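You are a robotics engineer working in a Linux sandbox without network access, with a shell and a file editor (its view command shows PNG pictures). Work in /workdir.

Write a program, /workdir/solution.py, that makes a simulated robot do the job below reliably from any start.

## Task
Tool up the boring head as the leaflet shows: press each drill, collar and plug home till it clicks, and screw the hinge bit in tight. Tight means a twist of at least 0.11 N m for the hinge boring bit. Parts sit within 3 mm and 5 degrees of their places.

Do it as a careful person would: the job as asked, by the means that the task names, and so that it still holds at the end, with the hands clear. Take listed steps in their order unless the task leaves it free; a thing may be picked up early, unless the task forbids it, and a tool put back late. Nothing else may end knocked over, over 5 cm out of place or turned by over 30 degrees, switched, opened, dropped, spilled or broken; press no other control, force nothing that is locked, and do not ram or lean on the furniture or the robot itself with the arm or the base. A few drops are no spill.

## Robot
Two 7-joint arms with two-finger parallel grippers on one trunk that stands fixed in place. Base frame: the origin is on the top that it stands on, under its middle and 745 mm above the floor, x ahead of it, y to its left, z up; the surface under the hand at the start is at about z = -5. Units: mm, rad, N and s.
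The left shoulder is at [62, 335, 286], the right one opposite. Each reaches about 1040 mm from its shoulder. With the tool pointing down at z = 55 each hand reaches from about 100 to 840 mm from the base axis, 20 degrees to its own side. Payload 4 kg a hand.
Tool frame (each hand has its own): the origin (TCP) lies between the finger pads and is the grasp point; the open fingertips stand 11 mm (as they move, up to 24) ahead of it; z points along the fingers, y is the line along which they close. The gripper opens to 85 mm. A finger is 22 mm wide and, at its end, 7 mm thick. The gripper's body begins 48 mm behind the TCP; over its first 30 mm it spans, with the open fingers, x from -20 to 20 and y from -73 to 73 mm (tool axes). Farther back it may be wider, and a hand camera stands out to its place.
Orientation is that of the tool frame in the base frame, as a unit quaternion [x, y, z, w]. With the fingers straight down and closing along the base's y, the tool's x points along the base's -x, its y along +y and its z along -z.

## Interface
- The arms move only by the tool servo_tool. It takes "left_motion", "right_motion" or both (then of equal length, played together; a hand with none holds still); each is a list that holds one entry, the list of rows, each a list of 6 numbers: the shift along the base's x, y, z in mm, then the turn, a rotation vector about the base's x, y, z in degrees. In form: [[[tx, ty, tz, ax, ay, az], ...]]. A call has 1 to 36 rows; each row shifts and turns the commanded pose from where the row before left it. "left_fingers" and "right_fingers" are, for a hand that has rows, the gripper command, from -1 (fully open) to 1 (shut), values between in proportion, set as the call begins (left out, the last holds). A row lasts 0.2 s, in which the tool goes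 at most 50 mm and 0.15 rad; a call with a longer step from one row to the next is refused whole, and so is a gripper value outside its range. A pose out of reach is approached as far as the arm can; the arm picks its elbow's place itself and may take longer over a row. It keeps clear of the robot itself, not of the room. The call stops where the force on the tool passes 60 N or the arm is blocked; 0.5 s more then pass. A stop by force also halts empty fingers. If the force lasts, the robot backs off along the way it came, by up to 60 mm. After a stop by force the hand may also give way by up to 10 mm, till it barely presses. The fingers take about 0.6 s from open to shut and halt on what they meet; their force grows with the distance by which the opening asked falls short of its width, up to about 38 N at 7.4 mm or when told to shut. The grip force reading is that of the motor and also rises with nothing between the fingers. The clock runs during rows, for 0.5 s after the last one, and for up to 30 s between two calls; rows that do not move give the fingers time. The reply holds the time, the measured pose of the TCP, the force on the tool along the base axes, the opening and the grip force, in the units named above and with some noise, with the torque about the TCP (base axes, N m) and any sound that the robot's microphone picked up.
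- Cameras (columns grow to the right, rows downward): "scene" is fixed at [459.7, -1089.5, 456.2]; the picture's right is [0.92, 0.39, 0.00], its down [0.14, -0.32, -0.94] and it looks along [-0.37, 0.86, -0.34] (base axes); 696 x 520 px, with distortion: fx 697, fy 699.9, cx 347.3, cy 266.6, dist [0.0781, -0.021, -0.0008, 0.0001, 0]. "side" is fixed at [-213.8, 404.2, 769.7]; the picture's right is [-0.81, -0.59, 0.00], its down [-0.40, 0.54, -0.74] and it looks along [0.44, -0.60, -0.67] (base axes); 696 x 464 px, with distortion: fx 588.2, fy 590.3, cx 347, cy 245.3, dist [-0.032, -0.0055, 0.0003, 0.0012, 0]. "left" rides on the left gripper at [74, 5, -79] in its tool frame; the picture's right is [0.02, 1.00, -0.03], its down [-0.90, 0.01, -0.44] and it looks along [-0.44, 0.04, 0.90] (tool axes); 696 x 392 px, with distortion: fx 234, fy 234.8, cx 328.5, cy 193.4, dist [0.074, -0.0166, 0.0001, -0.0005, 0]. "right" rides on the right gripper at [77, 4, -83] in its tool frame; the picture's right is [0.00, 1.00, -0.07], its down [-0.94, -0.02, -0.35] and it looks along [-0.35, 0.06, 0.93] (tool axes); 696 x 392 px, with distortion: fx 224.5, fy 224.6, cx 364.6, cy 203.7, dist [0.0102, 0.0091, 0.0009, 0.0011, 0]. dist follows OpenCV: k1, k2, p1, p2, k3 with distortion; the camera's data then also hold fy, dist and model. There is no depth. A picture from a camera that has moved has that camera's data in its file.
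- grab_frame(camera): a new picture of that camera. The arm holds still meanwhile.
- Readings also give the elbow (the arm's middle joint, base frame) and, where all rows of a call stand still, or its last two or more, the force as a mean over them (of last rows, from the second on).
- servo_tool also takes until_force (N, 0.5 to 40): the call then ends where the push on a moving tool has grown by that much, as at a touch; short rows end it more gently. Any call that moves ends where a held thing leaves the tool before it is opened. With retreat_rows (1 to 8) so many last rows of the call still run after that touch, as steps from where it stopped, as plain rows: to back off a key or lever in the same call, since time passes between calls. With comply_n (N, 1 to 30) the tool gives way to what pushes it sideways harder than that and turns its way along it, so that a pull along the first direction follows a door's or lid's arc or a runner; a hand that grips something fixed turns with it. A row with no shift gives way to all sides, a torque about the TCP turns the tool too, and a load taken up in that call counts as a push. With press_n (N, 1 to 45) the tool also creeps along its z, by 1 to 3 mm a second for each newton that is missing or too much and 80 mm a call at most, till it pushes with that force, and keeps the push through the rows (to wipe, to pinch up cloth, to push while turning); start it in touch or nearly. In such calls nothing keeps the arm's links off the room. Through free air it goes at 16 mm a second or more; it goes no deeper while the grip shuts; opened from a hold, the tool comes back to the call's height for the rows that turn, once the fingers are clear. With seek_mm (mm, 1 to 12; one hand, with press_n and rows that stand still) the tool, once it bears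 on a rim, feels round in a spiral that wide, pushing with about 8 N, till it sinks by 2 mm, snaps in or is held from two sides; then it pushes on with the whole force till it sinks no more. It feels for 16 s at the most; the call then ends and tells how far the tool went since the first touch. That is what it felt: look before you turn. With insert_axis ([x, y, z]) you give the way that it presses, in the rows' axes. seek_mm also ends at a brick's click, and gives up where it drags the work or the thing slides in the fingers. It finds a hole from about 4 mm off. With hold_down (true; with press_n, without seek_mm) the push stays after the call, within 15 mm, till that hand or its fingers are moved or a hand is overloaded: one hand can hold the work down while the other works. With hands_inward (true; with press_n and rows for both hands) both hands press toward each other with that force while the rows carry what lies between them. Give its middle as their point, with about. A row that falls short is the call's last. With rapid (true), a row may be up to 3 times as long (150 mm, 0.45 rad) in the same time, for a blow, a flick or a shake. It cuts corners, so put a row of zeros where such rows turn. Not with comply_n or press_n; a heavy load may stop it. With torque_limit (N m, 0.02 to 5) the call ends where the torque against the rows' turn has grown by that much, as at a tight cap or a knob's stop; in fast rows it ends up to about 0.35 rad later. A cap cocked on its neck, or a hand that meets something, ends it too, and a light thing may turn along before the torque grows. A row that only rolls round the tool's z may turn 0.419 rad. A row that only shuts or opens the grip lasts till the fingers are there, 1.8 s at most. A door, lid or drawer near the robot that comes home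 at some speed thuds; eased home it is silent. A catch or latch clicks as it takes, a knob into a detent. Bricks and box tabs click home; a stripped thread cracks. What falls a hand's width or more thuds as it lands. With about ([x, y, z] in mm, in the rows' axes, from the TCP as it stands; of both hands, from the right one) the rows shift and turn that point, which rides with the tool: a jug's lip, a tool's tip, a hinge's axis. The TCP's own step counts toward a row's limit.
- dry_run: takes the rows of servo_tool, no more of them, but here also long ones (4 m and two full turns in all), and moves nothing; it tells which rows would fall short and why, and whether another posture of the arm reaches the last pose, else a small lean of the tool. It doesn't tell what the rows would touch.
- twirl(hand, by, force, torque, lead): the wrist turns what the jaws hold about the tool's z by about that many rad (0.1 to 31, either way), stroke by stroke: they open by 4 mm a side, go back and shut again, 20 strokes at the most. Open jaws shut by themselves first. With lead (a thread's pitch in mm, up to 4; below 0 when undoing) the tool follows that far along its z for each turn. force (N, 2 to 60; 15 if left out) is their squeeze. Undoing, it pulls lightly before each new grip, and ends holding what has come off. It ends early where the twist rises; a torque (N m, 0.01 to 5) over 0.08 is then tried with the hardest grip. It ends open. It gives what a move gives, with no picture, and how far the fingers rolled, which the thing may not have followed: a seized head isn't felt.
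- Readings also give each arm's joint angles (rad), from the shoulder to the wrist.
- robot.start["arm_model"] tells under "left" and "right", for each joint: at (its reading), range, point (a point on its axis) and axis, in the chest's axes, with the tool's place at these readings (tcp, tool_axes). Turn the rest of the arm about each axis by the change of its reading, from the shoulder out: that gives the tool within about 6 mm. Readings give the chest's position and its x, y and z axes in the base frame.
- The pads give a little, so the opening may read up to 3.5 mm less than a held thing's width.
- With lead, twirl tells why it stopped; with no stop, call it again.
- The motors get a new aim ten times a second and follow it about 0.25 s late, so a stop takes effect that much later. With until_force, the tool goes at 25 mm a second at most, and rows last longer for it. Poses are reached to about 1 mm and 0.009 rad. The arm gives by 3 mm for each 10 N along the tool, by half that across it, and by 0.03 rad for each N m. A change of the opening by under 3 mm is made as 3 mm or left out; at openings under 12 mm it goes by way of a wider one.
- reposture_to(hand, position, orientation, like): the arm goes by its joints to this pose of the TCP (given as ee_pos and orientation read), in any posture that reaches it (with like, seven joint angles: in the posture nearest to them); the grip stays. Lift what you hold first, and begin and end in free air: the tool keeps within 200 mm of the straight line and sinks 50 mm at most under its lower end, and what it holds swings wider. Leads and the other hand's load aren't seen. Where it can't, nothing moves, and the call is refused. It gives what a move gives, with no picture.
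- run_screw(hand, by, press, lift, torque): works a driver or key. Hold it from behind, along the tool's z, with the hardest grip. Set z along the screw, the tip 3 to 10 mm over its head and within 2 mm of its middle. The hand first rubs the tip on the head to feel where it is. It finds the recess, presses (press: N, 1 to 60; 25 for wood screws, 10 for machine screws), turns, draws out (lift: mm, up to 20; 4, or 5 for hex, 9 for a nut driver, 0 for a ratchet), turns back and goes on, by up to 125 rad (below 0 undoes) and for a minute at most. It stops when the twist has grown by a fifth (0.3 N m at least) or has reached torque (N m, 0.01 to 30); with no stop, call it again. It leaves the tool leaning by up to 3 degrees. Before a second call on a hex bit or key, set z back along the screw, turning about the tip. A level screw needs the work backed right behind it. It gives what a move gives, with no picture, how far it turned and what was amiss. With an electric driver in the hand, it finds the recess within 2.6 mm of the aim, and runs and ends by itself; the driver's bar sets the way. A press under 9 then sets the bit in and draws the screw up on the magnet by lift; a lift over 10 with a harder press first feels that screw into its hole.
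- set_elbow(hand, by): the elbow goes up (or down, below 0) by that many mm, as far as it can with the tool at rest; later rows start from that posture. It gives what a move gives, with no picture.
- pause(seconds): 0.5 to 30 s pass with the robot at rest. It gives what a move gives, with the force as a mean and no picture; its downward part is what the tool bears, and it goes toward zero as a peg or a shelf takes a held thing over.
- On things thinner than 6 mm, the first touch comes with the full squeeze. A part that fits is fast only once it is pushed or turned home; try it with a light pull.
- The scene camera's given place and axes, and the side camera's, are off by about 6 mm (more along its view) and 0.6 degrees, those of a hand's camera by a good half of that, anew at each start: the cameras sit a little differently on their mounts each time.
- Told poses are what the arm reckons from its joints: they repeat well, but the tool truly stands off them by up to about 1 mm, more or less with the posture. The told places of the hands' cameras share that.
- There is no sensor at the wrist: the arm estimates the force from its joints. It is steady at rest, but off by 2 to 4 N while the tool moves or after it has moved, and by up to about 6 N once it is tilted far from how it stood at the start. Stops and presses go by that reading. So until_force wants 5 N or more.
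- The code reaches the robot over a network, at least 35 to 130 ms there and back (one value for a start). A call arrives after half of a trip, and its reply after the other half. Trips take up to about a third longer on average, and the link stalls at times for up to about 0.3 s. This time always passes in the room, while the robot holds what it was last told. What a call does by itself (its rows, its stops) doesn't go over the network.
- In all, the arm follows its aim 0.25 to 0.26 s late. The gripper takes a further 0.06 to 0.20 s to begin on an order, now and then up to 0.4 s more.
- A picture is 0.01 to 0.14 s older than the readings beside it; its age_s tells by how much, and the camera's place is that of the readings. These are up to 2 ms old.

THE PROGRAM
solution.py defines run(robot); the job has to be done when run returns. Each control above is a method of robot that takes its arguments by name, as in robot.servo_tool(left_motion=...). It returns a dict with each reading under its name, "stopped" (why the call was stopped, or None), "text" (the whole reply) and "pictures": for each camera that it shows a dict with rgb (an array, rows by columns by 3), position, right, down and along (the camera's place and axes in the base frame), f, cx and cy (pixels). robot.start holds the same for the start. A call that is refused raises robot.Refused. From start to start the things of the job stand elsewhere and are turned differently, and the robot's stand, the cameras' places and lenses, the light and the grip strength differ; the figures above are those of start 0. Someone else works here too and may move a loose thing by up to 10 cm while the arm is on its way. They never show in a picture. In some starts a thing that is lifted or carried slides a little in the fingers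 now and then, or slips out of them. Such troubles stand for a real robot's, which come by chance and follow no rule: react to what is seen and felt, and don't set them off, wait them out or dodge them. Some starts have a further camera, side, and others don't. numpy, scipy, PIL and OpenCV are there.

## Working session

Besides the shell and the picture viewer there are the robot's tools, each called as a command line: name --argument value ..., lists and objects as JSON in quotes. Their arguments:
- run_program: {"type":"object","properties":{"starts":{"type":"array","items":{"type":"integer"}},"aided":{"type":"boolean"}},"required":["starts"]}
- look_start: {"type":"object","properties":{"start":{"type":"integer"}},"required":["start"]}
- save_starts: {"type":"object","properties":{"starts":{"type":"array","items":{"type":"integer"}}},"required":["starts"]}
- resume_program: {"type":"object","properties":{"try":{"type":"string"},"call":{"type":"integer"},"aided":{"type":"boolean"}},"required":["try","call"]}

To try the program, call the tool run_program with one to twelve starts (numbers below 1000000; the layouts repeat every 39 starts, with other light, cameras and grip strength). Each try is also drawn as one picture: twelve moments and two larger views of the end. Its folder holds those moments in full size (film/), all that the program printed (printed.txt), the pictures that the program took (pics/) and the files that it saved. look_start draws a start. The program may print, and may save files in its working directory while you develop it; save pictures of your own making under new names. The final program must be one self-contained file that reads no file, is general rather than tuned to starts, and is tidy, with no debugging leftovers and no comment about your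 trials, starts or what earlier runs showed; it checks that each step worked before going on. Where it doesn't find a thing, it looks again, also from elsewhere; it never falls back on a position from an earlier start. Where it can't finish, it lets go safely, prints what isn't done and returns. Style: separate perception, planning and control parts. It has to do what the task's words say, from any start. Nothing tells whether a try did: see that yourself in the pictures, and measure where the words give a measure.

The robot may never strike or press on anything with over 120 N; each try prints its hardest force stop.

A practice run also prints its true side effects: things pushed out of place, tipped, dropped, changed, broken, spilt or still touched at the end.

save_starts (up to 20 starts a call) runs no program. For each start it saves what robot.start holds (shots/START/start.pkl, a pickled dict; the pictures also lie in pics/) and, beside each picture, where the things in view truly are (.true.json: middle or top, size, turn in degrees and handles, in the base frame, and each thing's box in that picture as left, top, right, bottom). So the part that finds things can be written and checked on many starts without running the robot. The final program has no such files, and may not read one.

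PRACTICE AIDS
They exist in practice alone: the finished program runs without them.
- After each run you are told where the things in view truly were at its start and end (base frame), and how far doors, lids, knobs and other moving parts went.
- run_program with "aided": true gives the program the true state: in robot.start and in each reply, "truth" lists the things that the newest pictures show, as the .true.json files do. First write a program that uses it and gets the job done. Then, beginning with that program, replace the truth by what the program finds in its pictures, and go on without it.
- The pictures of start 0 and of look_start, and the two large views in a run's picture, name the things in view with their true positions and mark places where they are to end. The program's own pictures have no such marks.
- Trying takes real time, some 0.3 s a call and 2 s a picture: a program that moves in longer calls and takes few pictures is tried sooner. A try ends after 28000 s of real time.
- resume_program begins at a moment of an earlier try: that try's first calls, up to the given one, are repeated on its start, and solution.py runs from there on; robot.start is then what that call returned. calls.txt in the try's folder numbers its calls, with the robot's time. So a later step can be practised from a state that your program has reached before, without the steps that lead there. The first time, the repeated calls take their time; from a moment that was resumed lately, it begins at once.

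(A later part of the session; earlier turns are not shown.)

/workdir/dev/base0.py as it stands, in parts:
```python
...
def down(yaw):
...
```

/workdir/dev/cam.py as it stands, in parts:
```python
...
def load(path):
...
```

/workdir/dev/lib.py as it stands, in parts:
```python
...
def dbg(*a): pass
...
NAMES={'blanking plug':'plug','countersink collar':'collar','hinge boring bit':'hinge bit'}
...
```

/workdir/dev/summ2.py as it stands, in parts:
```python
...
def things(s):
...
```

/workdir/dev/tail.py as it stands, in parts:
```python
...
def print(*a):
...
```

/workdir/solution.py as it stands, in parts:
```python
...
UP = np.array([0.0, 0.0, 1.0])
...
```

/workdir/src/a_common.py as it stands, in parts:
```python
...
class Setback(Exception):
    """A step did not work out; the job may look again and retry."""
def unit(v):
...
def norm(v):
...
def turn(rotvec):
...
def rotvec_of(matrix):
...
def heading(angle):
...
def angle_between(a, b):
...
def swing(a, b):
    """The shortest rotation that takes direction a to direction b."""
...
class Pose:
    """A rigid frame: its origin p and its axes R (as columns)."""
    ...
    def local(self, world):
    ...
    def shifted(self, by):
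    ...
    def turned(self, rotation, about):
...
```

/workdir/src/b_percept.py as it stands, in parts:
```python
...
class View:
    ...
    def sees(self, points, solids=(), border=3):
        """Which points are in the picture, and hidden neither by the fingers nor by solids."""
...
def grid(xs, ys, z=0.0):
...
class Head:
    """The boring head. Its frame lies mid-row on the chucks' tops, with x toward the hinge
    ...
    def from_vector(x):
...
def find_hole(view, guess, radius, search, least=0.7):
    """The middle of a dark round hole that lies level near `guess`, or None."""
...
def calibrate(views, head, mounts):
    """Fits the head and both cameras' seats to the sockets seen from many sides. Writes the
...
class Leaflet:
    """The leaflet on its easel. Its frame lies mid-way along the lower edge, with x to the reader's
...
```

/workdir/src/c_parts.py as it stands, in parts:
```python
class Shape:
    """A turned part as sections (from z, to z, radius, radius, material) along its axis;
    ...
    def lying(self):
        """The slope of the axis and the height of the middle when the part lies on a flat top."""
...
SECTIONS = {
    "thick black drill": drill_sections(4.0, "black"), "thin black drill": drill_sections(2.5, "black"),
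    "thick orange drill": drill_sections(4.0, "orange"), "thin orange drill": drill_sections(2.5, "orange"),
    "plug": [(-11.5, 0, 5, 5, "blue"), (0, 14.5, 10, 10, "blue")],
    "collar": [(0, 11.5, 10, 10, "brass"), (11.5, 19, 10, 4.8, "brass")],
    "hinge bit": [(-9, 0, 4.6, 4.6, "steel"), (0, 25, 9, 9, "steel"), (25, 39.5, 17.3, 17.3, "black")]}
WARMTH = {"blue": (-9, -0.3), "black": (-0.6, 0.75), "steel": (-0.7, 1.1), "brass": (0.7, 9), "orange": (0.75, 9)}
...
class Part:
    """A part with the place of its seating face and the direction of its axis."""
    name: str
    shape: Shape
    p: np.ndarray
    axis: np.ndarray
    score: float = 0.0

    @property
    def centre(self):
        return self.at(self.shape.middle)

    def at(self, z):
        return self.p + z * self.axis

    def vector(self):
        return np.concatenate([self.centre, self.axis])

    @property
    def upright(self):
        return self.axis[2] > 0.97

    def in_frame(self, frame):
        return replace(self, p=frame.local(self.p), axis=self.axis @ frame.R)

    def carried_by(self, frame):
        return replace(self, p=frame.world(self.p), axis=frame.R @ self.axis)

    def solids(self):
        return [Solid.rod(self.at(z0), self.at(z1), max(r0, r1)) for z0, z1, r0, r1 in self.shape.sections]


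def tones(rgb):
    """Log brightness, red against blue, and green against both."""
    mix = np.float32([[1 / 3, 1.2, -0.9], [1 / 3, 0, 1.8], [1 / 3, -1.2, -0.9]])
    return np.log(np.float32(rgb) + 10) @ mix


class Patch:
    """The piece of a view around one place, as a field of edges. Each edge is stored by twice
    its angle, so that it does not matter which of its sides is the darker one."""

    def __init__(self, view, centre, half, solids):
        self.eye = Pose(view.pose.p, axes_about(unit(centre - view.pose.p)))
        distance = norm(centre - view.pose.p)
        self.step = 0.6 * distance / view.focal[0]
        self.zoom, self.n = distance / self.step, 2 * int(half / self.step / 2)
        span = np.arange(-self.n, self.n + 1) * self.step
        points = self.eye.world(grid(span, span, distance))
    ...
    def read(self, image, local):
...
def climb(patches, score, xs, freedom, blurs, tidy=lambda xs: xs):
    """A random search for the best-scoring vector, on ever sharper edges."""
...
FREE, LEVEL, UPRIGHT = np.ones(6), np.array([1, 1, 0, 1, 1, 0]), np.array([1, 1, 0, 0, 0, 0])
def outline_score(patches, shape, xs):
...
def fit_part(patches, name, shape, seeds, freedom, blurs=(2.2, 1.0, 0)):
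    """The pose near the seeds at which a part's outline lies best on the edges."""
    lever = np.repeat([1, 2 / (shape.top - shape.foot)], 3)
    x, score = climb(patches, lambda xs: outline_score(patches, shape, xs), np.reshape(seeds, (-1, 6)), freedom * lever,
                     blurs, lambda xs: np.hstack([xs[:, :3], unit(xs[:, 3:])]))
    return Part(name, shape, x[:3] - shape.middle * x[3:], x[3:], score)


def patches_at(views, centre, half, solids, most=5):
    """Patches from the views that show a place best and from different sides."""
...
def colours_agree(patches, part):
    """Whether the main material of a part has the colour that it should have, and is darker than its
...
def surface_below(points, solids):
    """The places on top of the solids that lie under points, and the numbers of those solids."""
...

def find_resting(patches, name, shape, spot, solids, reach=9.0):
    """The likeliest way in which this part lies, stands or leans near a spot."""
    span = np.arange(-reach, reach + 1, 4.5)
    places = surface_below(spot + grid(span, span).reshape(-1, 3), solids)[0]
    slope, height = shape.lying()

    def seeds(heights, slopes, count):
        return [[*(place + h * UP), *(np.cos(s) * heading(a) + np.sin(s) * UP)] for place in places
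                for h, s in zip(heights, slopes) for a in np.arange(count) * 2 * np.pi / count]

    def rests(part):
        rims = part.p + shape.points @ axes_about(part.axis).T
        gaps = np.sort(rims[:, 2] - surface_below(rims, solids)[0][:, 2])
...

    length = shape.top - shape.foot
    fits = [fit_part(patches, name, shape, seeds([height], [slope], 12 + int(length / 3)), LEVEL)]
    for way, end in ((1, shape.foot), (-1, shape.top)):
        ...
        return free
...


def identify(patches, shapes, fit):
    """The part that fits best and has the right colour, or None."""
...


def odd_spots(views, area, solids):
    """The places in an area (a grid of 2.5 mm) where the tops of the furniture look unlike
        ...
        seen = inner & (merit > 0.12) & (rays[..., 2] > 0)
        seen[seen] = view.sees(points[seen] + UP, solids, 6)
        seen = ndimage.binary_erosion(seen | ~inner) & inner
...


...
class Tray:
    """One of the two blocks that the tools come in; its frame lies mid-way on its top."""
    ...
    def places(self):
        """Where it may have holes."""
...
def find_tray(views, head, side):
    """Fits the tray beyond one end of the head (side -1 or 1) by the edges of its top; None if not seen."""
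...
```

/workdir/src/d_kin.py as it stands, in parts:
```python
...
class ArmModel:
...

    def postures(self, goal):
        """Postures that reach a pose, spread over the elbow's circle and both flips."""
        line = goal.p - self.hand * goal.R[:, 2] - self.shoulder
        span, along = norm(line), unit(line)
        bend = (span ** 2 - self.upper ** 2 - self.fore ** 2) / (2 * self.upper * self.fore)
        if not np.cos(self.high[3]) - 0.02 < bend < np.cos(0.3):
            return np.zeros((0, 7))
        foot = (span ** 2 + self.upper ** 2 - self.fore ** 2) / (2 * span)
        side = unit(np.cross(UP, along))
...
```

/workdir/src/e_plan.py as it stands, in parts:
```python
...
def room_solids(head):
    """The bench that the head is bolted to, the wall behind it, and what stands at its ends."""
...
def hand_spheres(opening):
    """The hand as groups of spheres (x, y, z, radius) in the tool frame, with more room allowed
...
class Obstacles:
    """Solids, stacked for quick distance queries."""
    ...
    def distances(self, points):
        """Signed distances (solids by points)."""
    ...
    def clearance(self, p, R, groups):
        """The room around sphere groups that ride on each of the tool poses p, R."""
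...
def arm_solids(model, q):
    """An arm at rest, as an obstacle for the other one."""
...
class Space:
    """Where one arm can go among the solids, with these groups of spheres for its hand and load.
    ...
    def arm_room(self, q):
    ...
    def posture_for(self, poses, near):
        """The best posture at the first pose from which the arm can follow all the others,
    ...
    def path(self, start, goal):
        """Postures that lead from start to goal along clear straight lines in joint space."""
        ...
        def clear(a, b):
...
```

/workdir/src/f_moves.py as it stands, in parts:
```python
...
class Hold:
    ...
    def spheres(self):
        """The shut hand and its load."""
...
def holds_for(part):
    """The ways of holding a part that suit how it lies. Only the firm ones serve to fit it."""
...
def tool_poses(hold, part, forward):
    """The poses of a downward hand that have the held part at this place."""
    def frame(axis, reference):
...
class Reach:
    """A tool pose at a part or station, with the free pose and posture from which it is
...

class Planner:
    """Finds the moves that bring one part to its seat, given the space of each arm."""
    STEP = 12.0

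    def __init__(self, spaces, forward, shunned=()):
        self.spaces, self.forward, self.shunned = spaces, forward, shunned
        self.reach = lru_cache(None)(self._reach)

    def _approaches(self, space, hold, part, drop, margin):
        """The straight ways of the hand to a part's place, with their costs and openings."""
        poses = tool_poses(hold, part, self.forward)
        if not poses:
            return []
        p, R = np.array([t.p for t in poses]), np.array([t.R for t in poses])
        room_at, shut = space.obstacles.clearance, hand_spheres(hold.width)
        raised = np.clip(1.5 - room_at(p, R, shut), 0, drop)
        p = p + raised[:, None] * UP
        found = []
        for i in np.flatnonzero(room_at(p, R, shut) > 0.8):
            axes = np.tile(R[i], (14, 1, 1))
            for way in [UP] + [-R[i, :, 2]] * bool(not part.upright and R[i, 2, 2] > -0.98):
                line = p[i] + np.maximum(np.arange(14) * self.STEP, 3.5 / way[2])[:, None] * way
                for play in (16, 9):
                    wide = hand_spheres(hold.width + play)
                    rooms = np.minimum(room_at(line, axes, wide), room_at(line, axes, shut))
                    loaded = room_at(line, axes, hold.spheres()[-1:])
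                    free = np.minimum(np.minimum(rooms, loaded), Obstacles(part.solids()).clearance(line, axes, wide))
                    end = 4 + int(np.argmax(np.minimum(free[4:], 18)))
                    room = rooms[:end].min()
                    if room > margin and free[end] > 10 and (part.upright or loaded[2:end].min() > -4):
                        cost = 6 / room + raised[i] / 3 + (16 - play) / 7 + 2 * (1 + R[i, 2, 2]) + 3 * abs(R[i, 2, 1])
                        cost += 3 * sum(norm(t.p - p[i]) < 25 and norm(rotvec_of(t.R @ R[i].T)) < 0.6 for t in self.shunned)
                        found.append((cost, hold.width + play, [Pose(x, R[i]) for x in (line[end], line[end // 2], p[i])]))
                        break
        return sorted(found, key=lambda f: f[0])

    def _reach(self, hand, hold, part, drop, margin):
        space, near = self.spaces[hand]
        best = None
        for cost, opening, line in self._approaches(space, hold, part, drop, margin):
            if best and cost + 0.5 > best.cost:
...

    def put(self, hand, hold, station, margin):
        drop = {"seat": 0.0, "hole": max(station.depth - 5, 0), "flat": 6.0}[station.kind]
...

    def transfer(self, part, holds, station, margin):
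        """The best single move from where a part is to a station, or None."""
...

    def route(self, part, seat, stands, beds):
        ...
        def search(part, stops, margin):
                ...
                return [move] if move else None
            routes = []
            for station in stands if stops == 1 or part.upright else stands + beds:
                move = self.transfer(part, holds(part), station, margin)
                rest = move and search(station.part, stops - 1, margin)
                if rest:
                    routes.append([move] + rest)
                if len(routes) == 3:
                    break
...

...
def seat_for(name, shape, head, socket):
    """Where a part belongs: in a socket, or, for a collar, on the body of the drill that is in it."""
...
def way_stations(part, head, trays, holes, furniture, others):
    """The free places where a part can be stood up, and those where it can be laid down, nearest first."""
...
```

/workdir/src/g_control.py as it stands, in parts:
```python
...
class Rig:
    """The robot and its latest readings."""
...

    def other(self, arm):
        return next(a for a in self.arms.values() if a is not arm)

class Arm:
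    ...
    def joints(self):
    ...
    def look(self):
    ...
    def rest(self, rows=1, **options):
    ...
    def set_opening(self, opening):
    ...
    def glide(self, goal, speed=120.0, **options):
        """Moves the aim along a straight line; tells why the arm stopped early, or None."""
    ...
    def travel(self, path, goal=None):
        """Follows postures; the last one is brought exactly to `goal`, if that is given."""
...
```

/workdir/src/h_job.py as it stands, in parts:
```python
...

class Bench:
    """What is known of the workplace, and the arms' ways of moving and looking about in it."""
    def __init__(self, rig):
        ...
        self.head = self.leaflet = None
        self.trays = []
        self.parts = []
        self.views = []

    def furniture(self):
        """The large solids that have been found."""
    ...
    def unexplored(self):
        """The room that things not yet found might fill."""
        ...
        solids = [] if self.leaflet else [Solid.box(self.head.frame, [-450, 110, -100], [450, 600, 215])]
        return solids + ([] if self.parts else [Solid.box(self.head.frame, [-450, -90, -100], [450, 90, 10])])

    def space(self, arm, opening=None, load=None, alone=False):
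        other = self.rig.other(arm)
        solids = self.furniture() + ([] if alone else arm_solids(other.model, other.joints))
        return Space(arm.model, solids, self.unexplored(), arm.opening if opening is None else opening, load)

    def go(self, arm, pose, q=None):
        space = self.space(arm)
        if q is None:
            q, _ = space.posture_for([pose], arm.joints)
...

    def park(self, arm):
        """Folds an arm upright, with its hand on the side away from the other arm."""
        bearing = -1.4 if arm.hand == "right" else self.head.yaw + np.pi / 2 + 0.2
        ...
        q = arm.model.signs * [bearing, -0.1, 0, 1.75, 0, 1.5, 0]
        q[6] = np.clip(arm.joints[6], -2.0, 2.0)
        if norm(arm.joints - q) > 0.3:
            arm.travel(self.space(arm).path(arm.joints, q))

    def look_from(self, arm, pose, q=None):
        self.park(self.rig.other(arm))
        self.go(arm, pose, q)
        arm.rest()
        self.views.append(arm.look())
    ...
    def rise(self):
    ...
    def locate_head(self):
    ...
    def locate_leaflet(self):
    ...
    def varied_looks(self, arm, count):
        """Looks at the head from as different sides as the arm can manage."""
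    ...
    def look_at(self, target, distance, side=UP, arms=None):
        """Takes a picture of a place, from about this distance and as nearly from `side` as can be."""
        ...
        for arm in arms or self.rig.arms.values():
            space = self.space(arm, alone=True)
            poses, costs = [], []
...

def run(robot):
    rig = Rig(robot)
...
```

```bash
cd /workdir && python3 - <<'EOF'
s=open('src/c_parts.py').read()
s=s.replace('''    lever = np.repeat([1, 2 / (shape.top - shape.foot)], 3)
    x, score = climb(patches, lambda xs: outline_score(patches, shape, xs), np.reshape(seeds, (-1, 6)), freedom * lever,
                     blurs, lambda xs: np.hstack([xs[:, :3], unit(xs[:, 3:])]))
''','''    def tidy(xs):
        axes = unit(xs[:, 3:]) if freedom[5] else np.hstack([unit(xs[:, 3:5]) * np.sqrt(1 - xs[:, 5:] ** 2), xs[:, 5:]])
        return np.hstack([xs[:, :3], axes])

    lever = np.repeat([1, 2 / (shape.top - shape.foot)], 3)
    x, score = climb(patches, lambda xs: outline_score(patches, shape, xs), np.reshape(seeds, (-1, 6)),
                     freedom * lever, blurs, tidy)
''')
s=s.replace('''def identify(patches, shapes, fit):''','''def find_again(view, part, solids):
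    """Where exactly a close view shows a known part; None if it is no longer there."""
    patches = [Patch(view, part.centre, 22 + part.shape.top - part.shape.middle, solids)]
    seeds = part.vector() + np.pad(grid(range(-6, 7, 3), range(-6, 7, 3)).reshape(-1, 3), ((0, 0), (0, 3)))
    found = fit_part(patches, part.name, part.shape, seeds, UPRIGHT if abs(part.axis[2]) > 0.97 else LEVEL)
    dbg('again', part.name, round(found.score, 2), found.centre - part.centre, np.degrees(angle_between(found.axis, part.axis)).round(1))
    return found if found.score > 0.27 and colours_agree(patches, found) else None


def find_in_hand(view, held):
    """Where a part (in the tool frame) has slid to between the pads; None if it is not seen."""
    patch = Patch(view, view.tool.world(held.centre), 25 + held.shape.top - held.shape.middle, [])
    sight = unit((held.p - view.tool.local(view.pose.p)) * [1, 0, 1])
    ways = np.array([np.cross([0, 1, 0], sight), sight, [0, 1, 0]])
    pads = np.array([0.0, 0.0, 18.0])

    def slid(xs):
        turns = turn(xs[:, 3:] * [0, 0.05, 0])
        return pads + turns @ (held.centre - pads) + xs[:, :3] @ ways, turns @ held.axis

    def score(xs):
        centre, axis = slid(xs)
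        fit = outline_score([patch], held.shape, np.hstack([view.tool.world(centre), axis @ view.tool.R.T]))
        return fit - np.abs(xs) @ [0.002, 0.01, 0.01, 0.015]

    seeds = [[a, b, 0, c] for a in range(-12, 13, 2) for b in (-6, 0, 6) for c in range(-6, 7, 2)]
    x, quality = climb([patch], score, np.array(seeds, float), np.array([1, 1, 0.4, 0.7]), (1.5, 0.6, 0))
    dbg('in hand', held.name, round(quality, 2), x)
    (centre,), (axis,) = slid(x[None])
    return replace(held, p=centre - held.shape.middle * axis, axis=axis) if quality > 0.2 else None


def identify(patches, shapes, fit):''')
open('src/c_parts.py','w').write(s)

s=open('src/g_control.py').read()
s=s.rstrip()+'''

    @property
    def lift_force(self):
        return float(self.read("force")[2])

    def holds(self, width):
        return -4.0 < self.opening - width < 2.5

    def height_over(self, pose):
        return float(self.pose.p[2] - pose.p[2])

    def ease_off(self):
        """Takes back what the aim has run ahead of the tool in pushing down."""
        self.glide(Pose(np.append(self.aim.p[:2], self.pose.p[2]), self.aim.R))

    def feed(self, seated, depth):
        """Lowers the held part by `depth` into or onto its counterpart, feeling for the way if it
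        lands on the rim. Tells whether it went in."""
        self.glide(seated.shifted((depth + 4) * UP), speed=60)
        entered = max(depth - 8, 0)
        for spiral in (3, 6, 0):
            if not self.glide(self.aim.shifted((entered - self.height_over(seated)) * UP), speed=8, until_force=6):
                return True
            if self.height_over(seated) < depth - 4.5:
                return True
            if spiral:
                self.rest(3, press_n=9, seek_mm=spiral, insert_axis=[0, 0, -1])
                self.aim = self.pose
        return False

    def press_home(self, seated):
        """Pushes straight down, harder and harder, until the part clicks. Tells whether it did."""
        self.rig.sounds.clear()
        self.glide(self.aim.shifted((1.5 - self.height_over(seated)) * UP), speed=25, until_force=12)
        for _ in range(10):
            if self.rig.heard("snap", "click") or self.lift_force > 44:
                break
            self.glide(self.aim.shifted(-3 * UP), speed=10)
        self.ease_off()
        return self.rig.heard("snap", "click")


'''
s=s.replace('''    def other(self, arm):''','''    def heard(self, *words):
        return any(word in sound for sound in self.sounds for word in words)

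    def other(self, arm):''')
open('src/g_control.py','w').write(s)

s=open('src/h_job.py').read()
s=s[:s.index('def run(robot)')].rstrip()+'\n'
s=s.replace('''class Bench:''','''# The leaflet's steps: each part with its socket, counted from the end away from the hinge spindle.
STEPS = (("thick black drill", 0), ("thin black drill", 2), ("thin orange drill", 3), ("thin black drill", 4),
         ("thin orange drill", 5), ("thin black drill", 6), ("thick orange drill", 7),
         ("plug", 1), ("plug", 8), ("collar", 0), ("collar", 7), ("hinge bit", 9))


class Bench:''')
s=s.replace('''        self.trays = []
        self.parts = []
        self.views = []
''','''        self.shapes = {}
        self.trays, self.holes, self.loose, self.fitted, self.views = [], [], [], [], []
''')
s=s.replace("[] if self.parts else","[] if self.holes else")
s=s.replace('''    def space(self, arm, opening=None, load=None, alone=False):
        other = self.rig.other(arm)
        solids = self.furniture() + ([] if alone else arm_solids(other.model, other.joints))
        return Space(arm.model, solids, self.unexplored(), arm.opening if opening is None else opening, load)

    def go(self, arm, pose, q=None):
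        space = self.space(arm)
''','''    def part_solids(self, without=None):
        return [solid for part in self.loose + self.fitted if part is not without for solid in part.solids()]

    def space(self, arm, hold=None, without=None, ahead=False):
        """An arm's space as it is now or, planning ahead, with the other arm parked."""
        other = self.rig.other(arm)
        solids = self.furniture() + arm_solids(other.model, self.parked(other) if ahead else other.joints)
        groups = hold.spheres() if hold else hand_spheres(round(arm.opening))
        return Space(arm.model, solids, self.unexplored() + self.part_solids(without), groups)

    def go(self, arm, pose, q=None, hold=None):
        self.park(self.rig.other(arm))
        space = self.space(arm, hold)
''')
s=s.replace('''    def park(self, arm):
        """Folds an arm upright, with its hand on the side away from the other arm."""''','''    def parked(self, arm):
        """The posture of an arm that is folded upright, with its hand away from the other arm."""''')
s=s.replace('''        q[6] = np.clip(arm.joints[6], -2.0, 2.0)
        if norm(arm.joints - q) > 0.3:
            arm.travel(self.space(arm).path(arm.joints, q))
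''','''        q[6] = np.clip(arm.joints[6], -2.0, 2.0)
        return q

    def park(self, arm):
        if norm(arm.joints - self.parked(arm)) > 0.3:
            arm.travel(self.space(arm).path(arm.joints, self.parked(arm)))
''')
s=s.replace('''        self.park(self.rig.other(arm))
        self.go(arm, pose, q)
        arm.rest()''','''        self.go(arm, pose, q)
        arm.rest()''').replace("alone=True","ahead=True")
s+='''
    def look_over(self, spots):
        """Pictures of places given in the head's frame, each with its distance."""
        for u, v, distance in spots:
            try:
                self.look_at(self.head.frame.world([u, v, -80]), distance)
            except Setback as setback:
                print(setback)

    def survey(self):
        """Finds the head, the leaflet, the trays and the parts, and calibrates the hand cameras."""
        self.rise()
        self.locate_head()
        self.locate_leaflet()
        for side, arm in zip((-1, 1), self.rig.arms.values()):
            self.varied_looks(arm, 7)
            self.look_over([(150 * side, 90, 300), (150 * side, -90, 300), (325 * side, 0, 220), (400 * side, 0, 330)])
        self.head, error = calibrate(self.views, self.head, {hand: arm.mount for hand, arm in self.rig.arms.items()})
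        dbg('head', self.head.vector(), error)
        self.shapes = {name: Shape(sections, self.head.scale) for name, sections in SECTIONS.items()}
        self.trays = [find_tray(self.views, self.head, side) for side in (-1, 1)]
        self.recognise(self.views, self.head.frame.p, 640)
        for place in np.vstack([tray.places for tray in self.trays]):
            views = sorted(self.views, key=lambda view: norm(view.pose.p - place))[:5]
            found = [find_hole(view, place, 5.4 * self.head.scale, 2.5) for view in views if view.sees(place[None])[0]]
            if sum(hole is not None for hole in found) > 1 and not self.taken(place) or any(
                    norm(part.p - place) < 3 and part.shape.foot < 0 for part in self.loose):
                self.holes.append(place)
        dbg('holes', len(self.holes), 'missing', self.missing())

    def missing(self):
        names = [name for name, _ in STEPS]
        for part in self.loose + self.fitted:
            if part.name in names:
                names.remove(part.name)
        return names

    def taken(self, place):
        return bool(self.part_solids()) and Obstacles(self.part_solids()).distances(place[None] + 8 * UP).min() < 5

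    def recognise(self, views, middle, reach):
        """Notes the parts that the views show within some reach of a place, in holes or lying about."""
        def note(place, shapes, fit):
            solids = self.furniture()
            patches = patches_at(views, place + 15 * UP, 62, solids + self.part_solids(), 6)
            part = identify(patches, shapes, lambda name, shape: fit(patches, name, shape, place, solids)) if patches else None
            if part and not self.taken(part.centre - 8 * UP):
                dbg('found', part.name, round(part.score, 2), part.centre, part.axis, np.round(part.note, 2))
                self.loose.append(part)

        for place in np.vstack([tray.places for tray in self.trays] + [self.head.sockets]):
            if self.missing() and norm((place - middle)[:2]) < reach and not self.taken(place):
                note(place, {name: shape for name, shape in self.shapes.items() if shape.foot < 0}, find_in_hole)
        u, v, _ = self.head.frame.local(middle)
        area = grid(np.arange(max(u - reach, -635), min(u + reach, 635), 2.5), np.arange(max(v - reach, -325), min(v + reach, 455), 2.5))
        for spot in odd_spots(views, self.head.frame.world(area), self.furniture(), self.part_solids())[:14]:
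            if self.missing() and not self.taken(spot):
                kinds = {name.split()[-1] for name in self.missing()}
                note(spot, {name: shape for name, shape in self.shapes.items() if name.split()[-1] in kinds}, find_resting)

    def search(self, name, last_seen):
        """Looks for a part that is not where it was: close by first, then all over the bench."""
        first = len(self.views)
        if last_seen is not None:
            middle = np.append(last_seen[:2], self.head.bench_z)
            for distance, sides in ((270, ([0.3, 0.2, 1], [-0.3, -0.3, 1])), (230, ([-0.5, 0.4, 1], [0.5, -0.4, 1]))):
                for side in sides:
                    self.look_at(middle, distance, self.head.frame.R @ side)
                self.recognise(self.views[first:], middle, 200)
                if any(part.name == name for part in self.loose):
                    return
        for spots in ([(u, v, 300) for u in (-420, -140, 140, 420) for v in (-120, 110)],
                      [(u, v, 230) for u in (520, 280, 0, -280, -520) for v in (-200, 0, 200)]):
            self.look_over(spots)
            self.recognise(self.views[first:], self.head.frame.p, 640)
            if any(part.name == name for part in self.loose):
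                return
        raise Setback(f"no {name} was found")

    def route(self, part, seat, shunned=()):
        spaces = {hand: (self.space(arm, without=part, ahead=True), arm.joints) for hand, arm in self.rig.arms.items()}
        stations = way_stations(part, self.head, self.trays, self.holes, self.furniture(), self.part_solids(part))
        return Planner(spaces, self.head.frame.R[:, 0], shunned).route(part, seat, *stations)


'''
open('src/h_job.py','w').write(s)
s=open('src/c_parts.py').read()
s=s.replace("def odd_spots(views, area, solids):","def odd_spots(views, area, solids, parts):").replace("view.sees(points[seen] + UP, solids, 6)","view.sees(points[seen] + UP, solids + parts, 6)")
s=s.replace('''def find_resting(patches, name, shape, spot, solids, reach=9.0):
    """The likeliest way in which this part lies, stands or leans near a spot."""
    span = np.arange(-reach, reach + 1, 4.5)
''','''def find_in_hole(patches, name, shape, hole, _):
    return fit_part(patches, name, shape, [*(hole + shape.middle * UP), *UP], 0.5 * UPRIGHT, (0,))


def find_resting(patches, name, shape, spot, solids):
    """The likeliest way in which this part lies, stands or leans near a spot."""
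    length = shape.top - shape.foot
    reach = 4.5 * int(2 + length / 16)
    span = np.arange(-reach, reach + 1, 4.5)
''').replace('''    length = shape.top - shape.foot
    fits = [''','''    fits = [''')
open('src/c_parts.py','w').write(s)
EOF
cat > src/i_fit.py <<'EOF'
class Fitter:
    """Carries out the leaflet's steps, one move at a time, and checks each."""

    def __init__(self, bench):
        self.bench, self.rig = bench, bench.rig
        self.last_seen = None
        self.shunned = []

    def fit(self, name, socket):
        """Brings one part of this name to its seat, taking up the work again after setbacks."""
        bench = self.bench
        seat = seat_for(name, bench.shapes[name], bench.head, socket)
        self.last_seen, self.shunned = None, []
        for _ in range(12):
            if not any(part.name == name for part in bench.loose):
                bench.search(name, self.last_seen)
            part = min((p for p in bench.loose if p.name == name), key=lambda p: norm(p.p - seat.part.p) - 1000 * p.upright)
            move = bench.route(part, seat, self.shunned)[0]
            dbg('MOVE', name, socket, move.hand, move.station.kind, move.hold.part.axis, round(move.cost, 1))
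            arm = self.rig.arms[move.hand]
            try:
                self.take(arm, part, move)
                self.put(arm, move)
                if move.station is seat:
                    return
            except Setback as setback:
                print(setback)
        raise Setback(f"the {name} could not be fitted")

    def take(self, arm, part, move):
        bench, reach = self.bench, move.take
        bench.go(arm, reach.hover, reach.posture) if arm.opening < reach.opening else None
        arm.set_opening(reach.opening)
        bench.go(arm, reach.hover, reach.posture)
        way = unit(reach.hover.p - reach.pose.p)
        for pose in (reach.hover, reach.pose.shifted(25 * way)):
            arm.glide(pose)
            found = find_again(arm.look(), part, bench.furniture() + bench.part_solids(part))
            if not found or norm(found.centre - part.centre) > 4 or angle_between(found.axis, part.axis) > 0.2:
                arm.glide(reach.hover)
                bench.loose = [p for p in bench.loose if p is not part] + [found] * bool(found)
                self.last_seen = part.centre
                raise Setback(f"the {part.name} is not where it was")
        grasp = reach.pose.turned(swing(part.axis, found.axis), part.centre).shifted(found.centre - part.centre)
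        arm.glide(grasp.shifted(22 * way))
        blocked = arm.glide(grasp, speed=25, until_force=8) and norm(arm.pose.p - grasp.p) > 2.5
        if not blocked:
            arm.set_opening(0)
        bench.loose.remove(part)
        self.last_seen = part.centre
        if blocked or not arm.holds(move.hold.width):
            self.shunned.append(reach.pose)
            arm.set_opening(reach.opening)
            arm.glide(reach.hover)
            raise Setback(f"the {part.name} could not be gripped")
        arm.glide(grasp.shifted(22 * way), speed=50)
        arm.glide(reach.hover)

    def check_hold(self, arm, hold):
        if not arm.holds(hold.width):
            raise Setback(f"the {hold.part.name} slipped out of the fingers")
        self.last_seen = arm.pose.p

    def put(self, arm, move):
        bench, hold, station, reach = self.bench, move.hold, move.station, move.put
        self.check_hold(arm, hold)
        bench.go(arm, reach.hover, reach.posture, hold)
        arm.glide(reach.pose.shifted(min(station.depth + 25, reach.hover.p[2] - reach.pose.p[2]) * UP))
        self.check_hold(arm, hold)
        held = find_in_hand(arm.look(), hold.part)
        seated = reach.pose
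        raised = seated.world(hold.part.p)[2] - station.part.p[2]
        done = True
        if station.kind == "flat":
            arm.glide(seated.shifted(6 * UP), speed=60)
            arm.glide(seated, speed=10, until_force=5)
        elif station.kind == "hole":
            done = arm.feed(seated, station.depth - raised)
            if done and arm.height_over(seated) > 2:
                arm.glide(arm.aim.shifted((1 - arm.height_over(seated)) * UP), speed=20, until_force=6)
        elif hold.part.name == "hinge bit":
            done = self.screw(arm, seated, station)
        else:
            done = arm.feed(seated, station.depth) and arm.press_home(seated)
        dbg('PUT', done, arm.pose.p - seated.p)
        arm.set_opening(reach.opening)
        arm.glide(arm.aim.shifted(reach.hover.p - reach.pose.p))
        (bench.fitted if station.kind == "seat" else bench.loose).append(station.part)
        find_again(arm.look(), station.part, bench.furniture() + bench.part_solids(station.part))


def run(robot):
    bench = Bench(Rig(robot))
    bench.survey()
    fitter = Fitter(bench)
    for name, socket in STEPS:
        fitter.fit(name, socket)
EOF
cat > dev/world.py <<'EOF'
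exec(open('/workdir/dev/lib.py').read())
from summ2 import things
class R0:
    def __init__(s,n): s.start=pickle.load(open(f'shots/{n}/start.pkl','rb'))
def world(n):
    t=things(n)
    if n==10: t.append(dict(name='hinge boring bit',centre=[136,-234,9],yaw=-69,tilt=72))
    D=np.array([x['centre'] for x in t if 'drill' in x['name']]);d0=[x for x in t if 'drill' in x['name']][0];an=np.radians(d0['yaw']);B=turn(UP*an);L=D@B;o=B@((L.max(0)+L.min(0))/2+[2,-5,0]);sc=d0['size'][2]/81
    H=Head.from_vector([o[0],o[1],d0['foot_top_z'][0]+84*sc,an,sc])
    b=Bench(Rig(R0(n)));b.head=H
    for lf in [x for x in t if 'leaf' in x['name']]:
        a=np.radians(lf['yaw']);c=np.array(lf['centre'])-heading(a+np.pi/2)*lf['size'][1]/2
        b.leaflet=Leaflet.at([c[0],c[1],a,lf['size'][0]/400],H.bench_z)
    b.shapes={k:Shape(x,sc) for k,x in SECTIONS.items()}
    b.trays=[Tray(Pose(H.frame.world([u,5,-66*sc]),H.frame.R),sc) for u in(-327,323)]
    b.holes=list(b.trays[0].places)+list(b.trays[1].places[:4])
    for x in t:
        if 'leaf' in x['name']: continue
        nm=NAMES.get(x['name'],x['name']);sh=b.shapes[nm];c=np.array(x['centre'],float);tl=np.radians(x['tilt'])
        hd=x['yaw']+180
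        if nm=='hinge bit': hd={4:97-150,28:-118+180,24:190,21:-55}.get(n,hd)
        ax=heading(np.radians(hd))*np.sin(tl)+UP*np.cos(tl)
        if 'drill' in nm: p=min(b.holes,key=lambda h:norm((h-c)[:2]))
        else:
            if x['tilt'] in(0,90,72): c[2]=surface_below(c[None],H.solids()[:1]+room_solids(H)[:1]+[k.solid for k in b.trays])[0][0,2]+(sh.lying()[1] if x['tilt'] else sh.middle)
            p=c-sh.middle*ax
        b.loose.append(Part(nm,sh,p,ax))
    for h,a in b.rig.arms.items(): b.rig.reading[h+'_joint angles']=b.parked(a)
    return b
def show(b,ms): return '>'.join(f"{m.hand[0]}{'E' if abs(m.hold.part.axis[1])>.5 else round(np.degrees(np.arctan2(m.hold.part.axis[0],-m.hold.part.axis[2]))) or ''}"+(f'({m.cost:.0f})' if m.cost>11 else '') for m in ms)
if __name__=='__main__':
  fits={s:f for s,sc,f,P in pickle.load(open('dev/fits.pkl','rb')) if f.name=='hinge bit'}
  for n in map(int,sys.argv[1:]):
    b=world(n);out=[];t0=time.time()
    for p in b.loose:
        if p.name=='hinge bit' and n in(4,24,28): c=p.centre;p.axis=np.r_[unit(fits[n].axis[:2])*norm(p.axis[:2]),p.axis[2]];p.p=c-p.shape.middle*p.axis
    for name,socket in STEPS:
        seat=seat_for(name,b.shapes[name],b.head,socket);part=min((p for p in b.loose if p.name==name),key=lambda p:norm(p.p-seat.part.p));t1=time.time()
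        try:
            ms=b.route(part,seat);out.append(show(b,ms))
            for h,a in b.rig.arms.items(): b.rig.reading[h+'_joint angles']=ms[-1].put.posture if h==ms[-1].hand else b.parked(a)
        except Setback: out.append('FAIL')
        if time.time()-t1>8: out[-1]+=f'[{time.time()-t1:.0f}s]'
        b.loose.remove(part);b.fitted.append(seat.part)
    print(n,f'{time.time()-t0:.0f}s',' '.join(out[:7]),'|',' '.join(out[7:9]),'|',' '.join(out[9:11]),'|',out[11],flush=True)
EOF
export OMP_NUM_THREADS=1 OPENBLAS_NUM_THREADS=1; (timeout 500 python3 dev/world.py 0 2 3 5 6 &  timeout 500 python3 dev/world.py 1 7 8 9 4; wait)
```

```text
0 52s l r r r10 r10 l r-10>l[15s] | l90>l-38>l[10s] l53>l | r r20 | l45>l[14s]
2 46s l r r r r r r | rE>r-38>r[9s] r-90>r-38>r[16s] | r r | l-70>l-53>r[15s]
3 33s r r r r r r r | rE>l45>r r-45>r | r r | r-70>r-38>r[17s]
```

```bash
cd /workdir && python3 - <<'EOF'
s=open('src/f_moves.py').read()
a=s.index('class Planner:');b=s.index('    def put(self, hand')
s=s[:a]+'''class Planner:
    """Finds the moves that bring one part to its seat, given each arm's space and posture.
    Grips like the shunned ones are taken only for want of others."""

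    def __init__(self, spaces, forward, shunned=()):
        self.spaces, self.forward, self.shunned = spaces, forward, shunned
        self.reach = lru_cache(None)(self._reach)

    @staticmethod
    def _approach(space, hold, part, pose, opening, margin):
        """A free pose from which the hand, with or without the part, gets straight to `pose`."""
        wide, axes = hand_spheres(opening), np.tile(pose.R, (13, 1, 1))
        for way in [UP] + [-pose.R[:, 2]] * bool(not part.upright and pose.R[2, 2] > -0.98):
            line = pose.p + np.arange(12, 157, 12)[:, None] * way
            hand = space.obstacles.clearance(line, axes, wide + hand_spheres(hold.width)[:4])
            load = space.obstacles.clearance(line, axes, hold.spheres()[-1:])
            free = np.minimum.reduce([hand, load, Obstacles(part.solids()).clearance(line, axes, wide)])
            end = 3 + int(np.minimum(free[3:], 18).argmax())
            if hand[:end].min() > margin and free[end] > 10 and (part.upright or load[1:end].min() > -5):
                return Pose(line[end], pose.R)
        return None

    def _reach(self, hand, hold, part, drop, margin):
        """The best way for a hand to have the part at its place, or up to `drop` above it."""
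        space, near = self.spaces[hand]
        poses = [pose for pose in tool_poses(hold, part, self.forward) if space.model.in_range(pose)]
        if not poses:
            return None
        p, R = np.array([pose.p for pose in poses]), np.array([pose.R for pose in poses])
        room_at, shut = space.obstacles.clearance, hand_spheres(hold.width)
        raised = np.clip(1.5 - room_at(p, R, shut), 0, drop) if drop else np.zeros(len(p))
        p = p + raised[:, None] * UP
        fits = room_at(p, R, shut) > 0.8
        p, R, raised = p[fits], R[fits], raised[fits]
        options = []
        for play in (16, 9) if len(p) else ():
            room = room_at(p + 3.5 * UP, R, hand_spheres(hold.width + play) + shut[:4])
            cost = 6 / np.maximum(room, 0.1) + raised / 3 + (16 - play) / 7 + 2 * (1 + R[:, 2, 2]) + 3 * np.abs(R[:, 2, 1])
            cost += 0.2 * (1 - R[:, :, 0] @ space.model.pose(near).R[:, 0])
            for pose in self.shunned:
                cost += 3 * ((norm(p - pose.p) < 25) & (norm(rotvec_of(R @ pose.R.T)) < 0.6))
            options += [(cost[i], i, hold.width + play) for i in np.flatnonzero(room > margin)]
        found, done = [], set()
        for cost, i, opening in sorted(options):
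            if len(found) == 3 or len(done) == 10:
                break
            pose = Pose(p[i], R[i])
            hover = None if i in done else self._approach(space, hold, part, pose, opening, margin)
            if hover:
                done.add(i)
                line = [hover, pose.shifted((hover.p - pose.p) / 2), pose, pose.shifted(-12 * UP)]
                posture, effort = space.posture_for(line, near)
                if posture is not None:
                    found.append(Reach(pose, hover, posture, opening, cost + effort / 2))
        return min(found, key=lambda reach: reach.cost, default=None)

'''+s[b:]
s=s.replace('''            routes = []
            for station in stands if stops == 1 or part.upright else stands + beds:
                move = self.transfer(part, holds(part), station, margin)
''','''            routes, usable = [], holds(part)
            if stops > 1:
                usable = [h for h in usable if any(self.reach(hand, h, part, 0.0, margin) for hand in self.spaces)]
            for station in stands if stops == 1 or part.upright else stands + beds:
                move = self.transfer(part, usable, station, margin)
''').replace("if len(routes) == 3:","if len(routes) == 2:")
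open('src/f_moves.py','w').write(s)
s=open('src/d_kin.py').read()
s=s.replace('''    def postures(self, goal):
        """Postures that reach a pose, spread over the elbow's circle and both flips."""
        line = goal.p - self.hand * goal.R[:, 2] - self.shoulder
        span, along = norm(line), unit(line)
        bend = (span ** 2 - self.upper ** 2 - self.fore ** 2) / (2 * self.upper * self.fore)
        if not np.cos(self.high[3]) - 0.02 < bend < np.cos(0.3):
            return np.zeros((0, 7))
''','''    def _to_wrist(self, goal):
        """The line from the shoulder to the wrist, and the cosine of the elbow's bend."""
        line = goal.p - self.hand * goal.R[:, 2] - self.shoulder
        return line, (line @ line - self.upper ** 2 - self.fore ** 2) / (2 * self.upper * self.fore)

    def in_range(self, goal):
        return np.cos(self.high[3]) - 0.02 < self._to_wrist(goal)[1] < np.cos(0.3)

    def postures(self, goal):
        """Postures that reach a pose, spread over the elbow's circle and both flips."""
        if not self.in_range(goal):
            return np.zeros((0, 7))
        line, bend = self._to_wrist(goal)
        span, along = norm(line), unit(line)
''')
open('src/d_kin.py','w').write(s)
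s=open('dev/world.py').read()
s=s.replace('''        try:
            ms=''','''        import signal
        def hh(*a): raise Setback('t')
        signal.signal(signal.SIGALRM,hh);signal.alarm(40)
        try:
            ms=''').replace("        if time.time()-t1>8","        signal.alarm(0)\n        if time.time()-t1>8")
open('dev/world.py','w').write(s)
EOF
export OMP_NUM_THREADS=1 OPENBLAS_NUM_THREADS=1; (timeout 500 python3 -m cProfile -s cumtime dev/world.py 0 2 3 | grep -E "^[0-9]|string>" | head -24 | cut -c1-120 &  timeout 500 python3 dev/world.py 1 5; wait)
```

```text
6902/4903    0.002    0.000    0.343    0.000 {built-in method builtins.hasattr}
66494/65181    0.006    0.000    0.006    0.000 {built-in method builtins.len}
2650/2587    0.003    0.000    0.004    0.000 {built-in method __new__ of type object at 0x7f2c7dbd9c40}
       10    0.000    0.000    0.000    0.000 <string>:4(<genexpr>)
        1    0.000    0.000    0.000    0.000 <string>:22(unit)
        1    0.000    0.000    0.000    0.000 <string>:219(Head)
      186    0.000    0.000    0.000    0.000 <string>:2(__init__)
        1    0.000    0.000    0.000    0.000 <string>:342(Leaflet)
        1    0.000    0.000    0.000    0.000 <string>:411(Shape)
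        1    0.000    0.000    0.000    0.000 <string>:482(Part)
        1    0.000    0.000    0.000    0.000 <string>:1476(Bench)
        1    0.000    0.000    0.000    0.000 <string>:1365(Arm)
        1    0.000    0.000    0.000    0.000 <string>:1(__create_fn__)
        1    0.000    0.000    0.000    0.000 <string>:114(View)
        1    0.000    0.000    0.000    0.000 <string>:985(Space)
        1    0.000    0.000    0.000    0.000 <string>:77(Solid)
        1    0.000    0.000    0.000    0.000 <string>:815(ArmModel)
        1    0.000    0.000    0.000    0.000 <string>:1202(Planner)
        1    0.000    0.000    0.000    0.000 <string>:521(Patch)
        4    0.000    0.000    0.000    0.000 <string>:1(<lambda>)
        1    0.000    0.000    0.000    0.000 <string>:942(Obstacles)
        1    0.000    0.000    0.000    0.000 <string>:58(Pose)
        1    0.000    0.000    0.000    0.000 <string>:761(Tray)
        1    0.000    0.000    0.000    0.000 <string>:1696(Fitter)
1 139s l l r-20 l-10 r>l-10 FAIL[24s] FAIL[27s] | lE>l45>l FAIL[40s] | r r-20 | FAIL[40s]
5 55s r r r r10 l r-10 l | l-90>l-38>l l-90>l-38>r-10 | l-45>r r-10 | FAIL[40s]Traceback (most recent call last):
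  File "<frozen runpy>", line 203, in _run_module_as_main
  File "<frozen runpy>", line 88, in _run_code
    main()
    ~~~~^^
    runctx(code, globs, None, options.outfile, options.sort)
    ~~~~~~^^^^^^^^^^^^^^^^^^^^^^^^^^^^^^^^^^^^^^^^^^^^^^^^^^
    return _pyprofile._Utils(Profile).runctx(statement, globals, locals,
           ~~~~~~~~~~~~~~~~~~~~~~~~~~~~~~~~~^^^^^^^^^^^^^^^^^^^^^^^^^^^^
                                             filename, sort)
                                             ^^^^^^^^^^^^^^^
    prof.runctx(statement, globals, locals)
    ~~~~~~~~~~~^^^^^^^^^^^^^^^^^^^^^^^^^^^^
    exec(cmd, globals, locals)
    ~~~~^^^^^^^^^^^^^^^^^^^^^^
  File "dev/world.py", line 32, in <module>
    fits={s:f for s,sc,f,P in pickle.load(open('dev/fits.pkl','rb')) if f.name=='hinge bit'}
                              ~~~~~~~~~~~^^^^^^^^^^^^^^^^^^^^^^^^^^^
```

```bash
cd /workdir && wc -l src/*.py | tail -1 && python3 - <<'EOF'
s=open('dev/world.py').read()
s=s.replace("""  fits={s:f for s,sc,f,P in pickle.load(open('dev/fits.pkl','rb')) if f.name=='hinge bit'}\n""","")
a=s.index("    for p in b.loose:\n        if p.name=='hinge");b=s.index("    for name,socket in STEPS")
s=s[:a]+s[b:]
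s=s.replace("{4:97-150,28:-118+180,24:190,21:-55}","{4:97,28:-118,24:10,21:120}")
s=s.replace("if __name__","""def upto(b,k):
    for name,socket in STEPS[:k+1]:
        seat=seat_for(name,b.shapes[name],b.head,socket);part=min((p for p in b.loose if p.name==name),key=lambda p:norm(p.p-seat.part.p))
        if (name,socket)==STEPS[k]: return part,seat
        b.loose.remove(part);b.fitted.append(seat.part)
def why(b,part,at,holds,hands=('left','right')):
    for hand in hands:
        arm=b.rig.arms[hand];sp=b.space(arm,without=part,ahead=True);out=[]
        for h in holds:
            ps=tool_poses(h,at,b.head.frame.R[:,0])
            if not ps: continue
            nm='E' if abs(h.part.axis[1])>.5 else round(np.degrees(np.arctan2(h.part.axis[0],-h.part.axis[2])))
            ps=[p for p in ps if sp.model.in_range(p)]
            if not ps: out.append(f'{nm}:range');continue
            P=np.array([p.p for p in ps]);R=np.array([p.R for p in ps]);G=hand_spheres(h.width+9)
            r=np.array([sp.obstacles.clearance(P+3.5*UP,R,[g]) for g in G]);r0=sp.obstacles.clearance(P,R,hand_spheres(h.width));i=r.min(0).argmax();g=r[:,i].argmin()
            so=(sp.obstacles.distances(ps[i].world(G[g][:,:3])+3.5*UP)-G[g][:,3]).min(1).argmin()
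            qs=[sp.model.postures(p) for p,x in zip(ps,r.min(0)) if x>1];qs=[q for q in qs if len(q)]
            out.append(f"{nm}:r{r0.max():.0f}/{r[g,i]:.0f}"+(f"(g{g}@{sp.obstacles.p[so].astype(int)})" if r[g,i]<3.5 else '')+(f"arm{max(sp.arm_room(q).max() for q in qs):.0f}" if qs else ''))
        print(hand,' '.join(out))
if __name__""")
open('dev/world.py','w').write(s)
EOF
cat > dev/t.py <<'EOF'
__name__='x';import sys;sys.modules['x']=sys.modules['__main__'];exec(open('dev/world.py').read())
b=world(1);print(b.rig.arms['left'].model.high);p,seat=upto(b,6);H=holds_for(p);why(b,p,p,H);why(b,p,seat.part,H)
b=world(5);p,seat=upto(b,11);H=holds_for(p);why(b,p,p,[h for h in H if h.cost==0])
b=world(3);p,seat=upto(b,7);H=holds_for(p);print(p.centre);why(b,p,p,[h for h in H if h.cost==0],['left'])
EOF
python3 dev/t.py; timeout 500 python3 -m cProfile -s cumtime dev/world.py 0 2 | grep -E "^[0-9] |string>" | head -18 | cut -c1-120
```

```text
 1792 total
[3.05 2.2  3.05 2.53 3.05 2.04 3.05]
left 0:range -10:range 10:range -20:range 20:range
right 0:r4/7arm30 -10:r3/7arm30 10:r3/7arm30 -20:r3/7arm30 20:r3/7arm30
left 0:r3/3(g5@[  53 -310  490])arm-12 -10:r4/8arm30 10:r-1/-1(g1@[  60 -330  165]) -20:r4/6arm30 20:r-3/-3(g5@[  53 -310  490])
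right 0:range -10:range 10:range -20:r4/4 20:r4/4
left -45:r4/6arm30 45:r-12/-9(g6@[ 242 -232   24]) -38:r1/5arm30 38:r-25/-23(g6@[ 242 -232   24]) -53:r5/10arm30 53:r2/5arm9 -90:r5/9arm30 90:r5/10arm30 -70:r8/12arm30 70:r8/12arm30 -110:r-6/-4(g0@[ 242 -232 -110]) 110:r-3/0(g2@[ 242 -232 -110]) -25:r-16/-15(g5@[ 242 -232   24]) 25:r-37/-36(g5@[ 242 -238  117])
right -45:r-12/-7(g3@[ 242 -232   24]) 45:r-21/-21(g5@[ 240 -207  117]) -38:r-19/-18(g5@[ 237 -177  117]) 38:r-29/-25(g6@[ 242 -232   24]) -53:r-7/-2(g3@[ 242 -232   24]) 53:r-20/-20(g5@[ 237 -177  117]) -90:r5/9arm30 90:r5/10arm30 -70:r5/8arm30 70:r5/8 -110:r-6/-4(g0@[ 242 -232 -110]) 110:r-3/0(g2@[ 242 -232 -110]) -25:r-29/-28(g5@[ 242 -238  117]) 25:r-37/-36(g5@[ 242 -238  117])
[127.     2.     5.93]
left -45:r-0/-1(g2@[159 106   8]) 45:r-3/-1(g6@[ 318 -178   31]) -38:r-3/-1(g2@[159 106   8]) 38:r-11/-7(g5@[ 318 -178   31]) -53:r-0/-2(g2@[159 106   8]) 53:r-2/-2(g0@[159 106   8]) -90:r-2/-5(g2@[159 106   8]) 90:r-3/-6(g3@[-18   0  99]) -70:r-1/-3(g2@[159 106   8]) 70:r-1/-3(g0@[159 106   8]) -110:r-16/-16(g4@[-18   0  99]) 110:r-16/-16(g4@[-18   0  99]) -130:r-21/-21(g1@[ 0  0 70]) 130:r-21/-21(g3@[ 0  0 70]) -142:range 142:range
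0 15s l r r r10 r10 l r10>l | l90>l-38>l l53>l | r r20 | l-45>l
2 13s r r r r r r r | rE>r-38>r r-90>r-38>r | r r | l-70>l53>r
       24    0.002    0.000   27.220    1.134 <string>:1690(route)
       24    0.000    0.000   26.571    1.107 <string>:1276(route)
    66/35    0.001    0.000   26.570    0.759 <string>:1281(search)
      836    0.098    0.000   25.718    0.031 <string>:1224(_reach)
      211    0.015    0.000   24.360    0.115 <string>:1262(transfer)
     1348    0.113    0.000   16.095    0.012 <string>:1026(posture_for)
      266    0.008    0.000   14.761    0.055 <string>:1258(put)
    95054    5.021    0.000   12.120    0.000 <string>:952(_distance)
    52261    0.065    0.000    9.802    0.000 <string>:961(distances)
     5985    1.026    0.000    8.191    0.001 <string>:965(clearance)
     4710    0.564    0.000    7.905    0.002 <string>:999(arm_room)
     5997    0.584    0.000    6.348    0.001 <string>:853(converge)
     1380    0.057    0.000    5.193    0.004 <string>:1210(_approach)
    26338    2.570    0.000    4.567    0.000 <string>:833(chain)
   201695    0.160    0.000    3.179    0.000 <string>:27(norm)
     1348    0.118    0.000    2.496    0.002 <string>:873(postures)
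```

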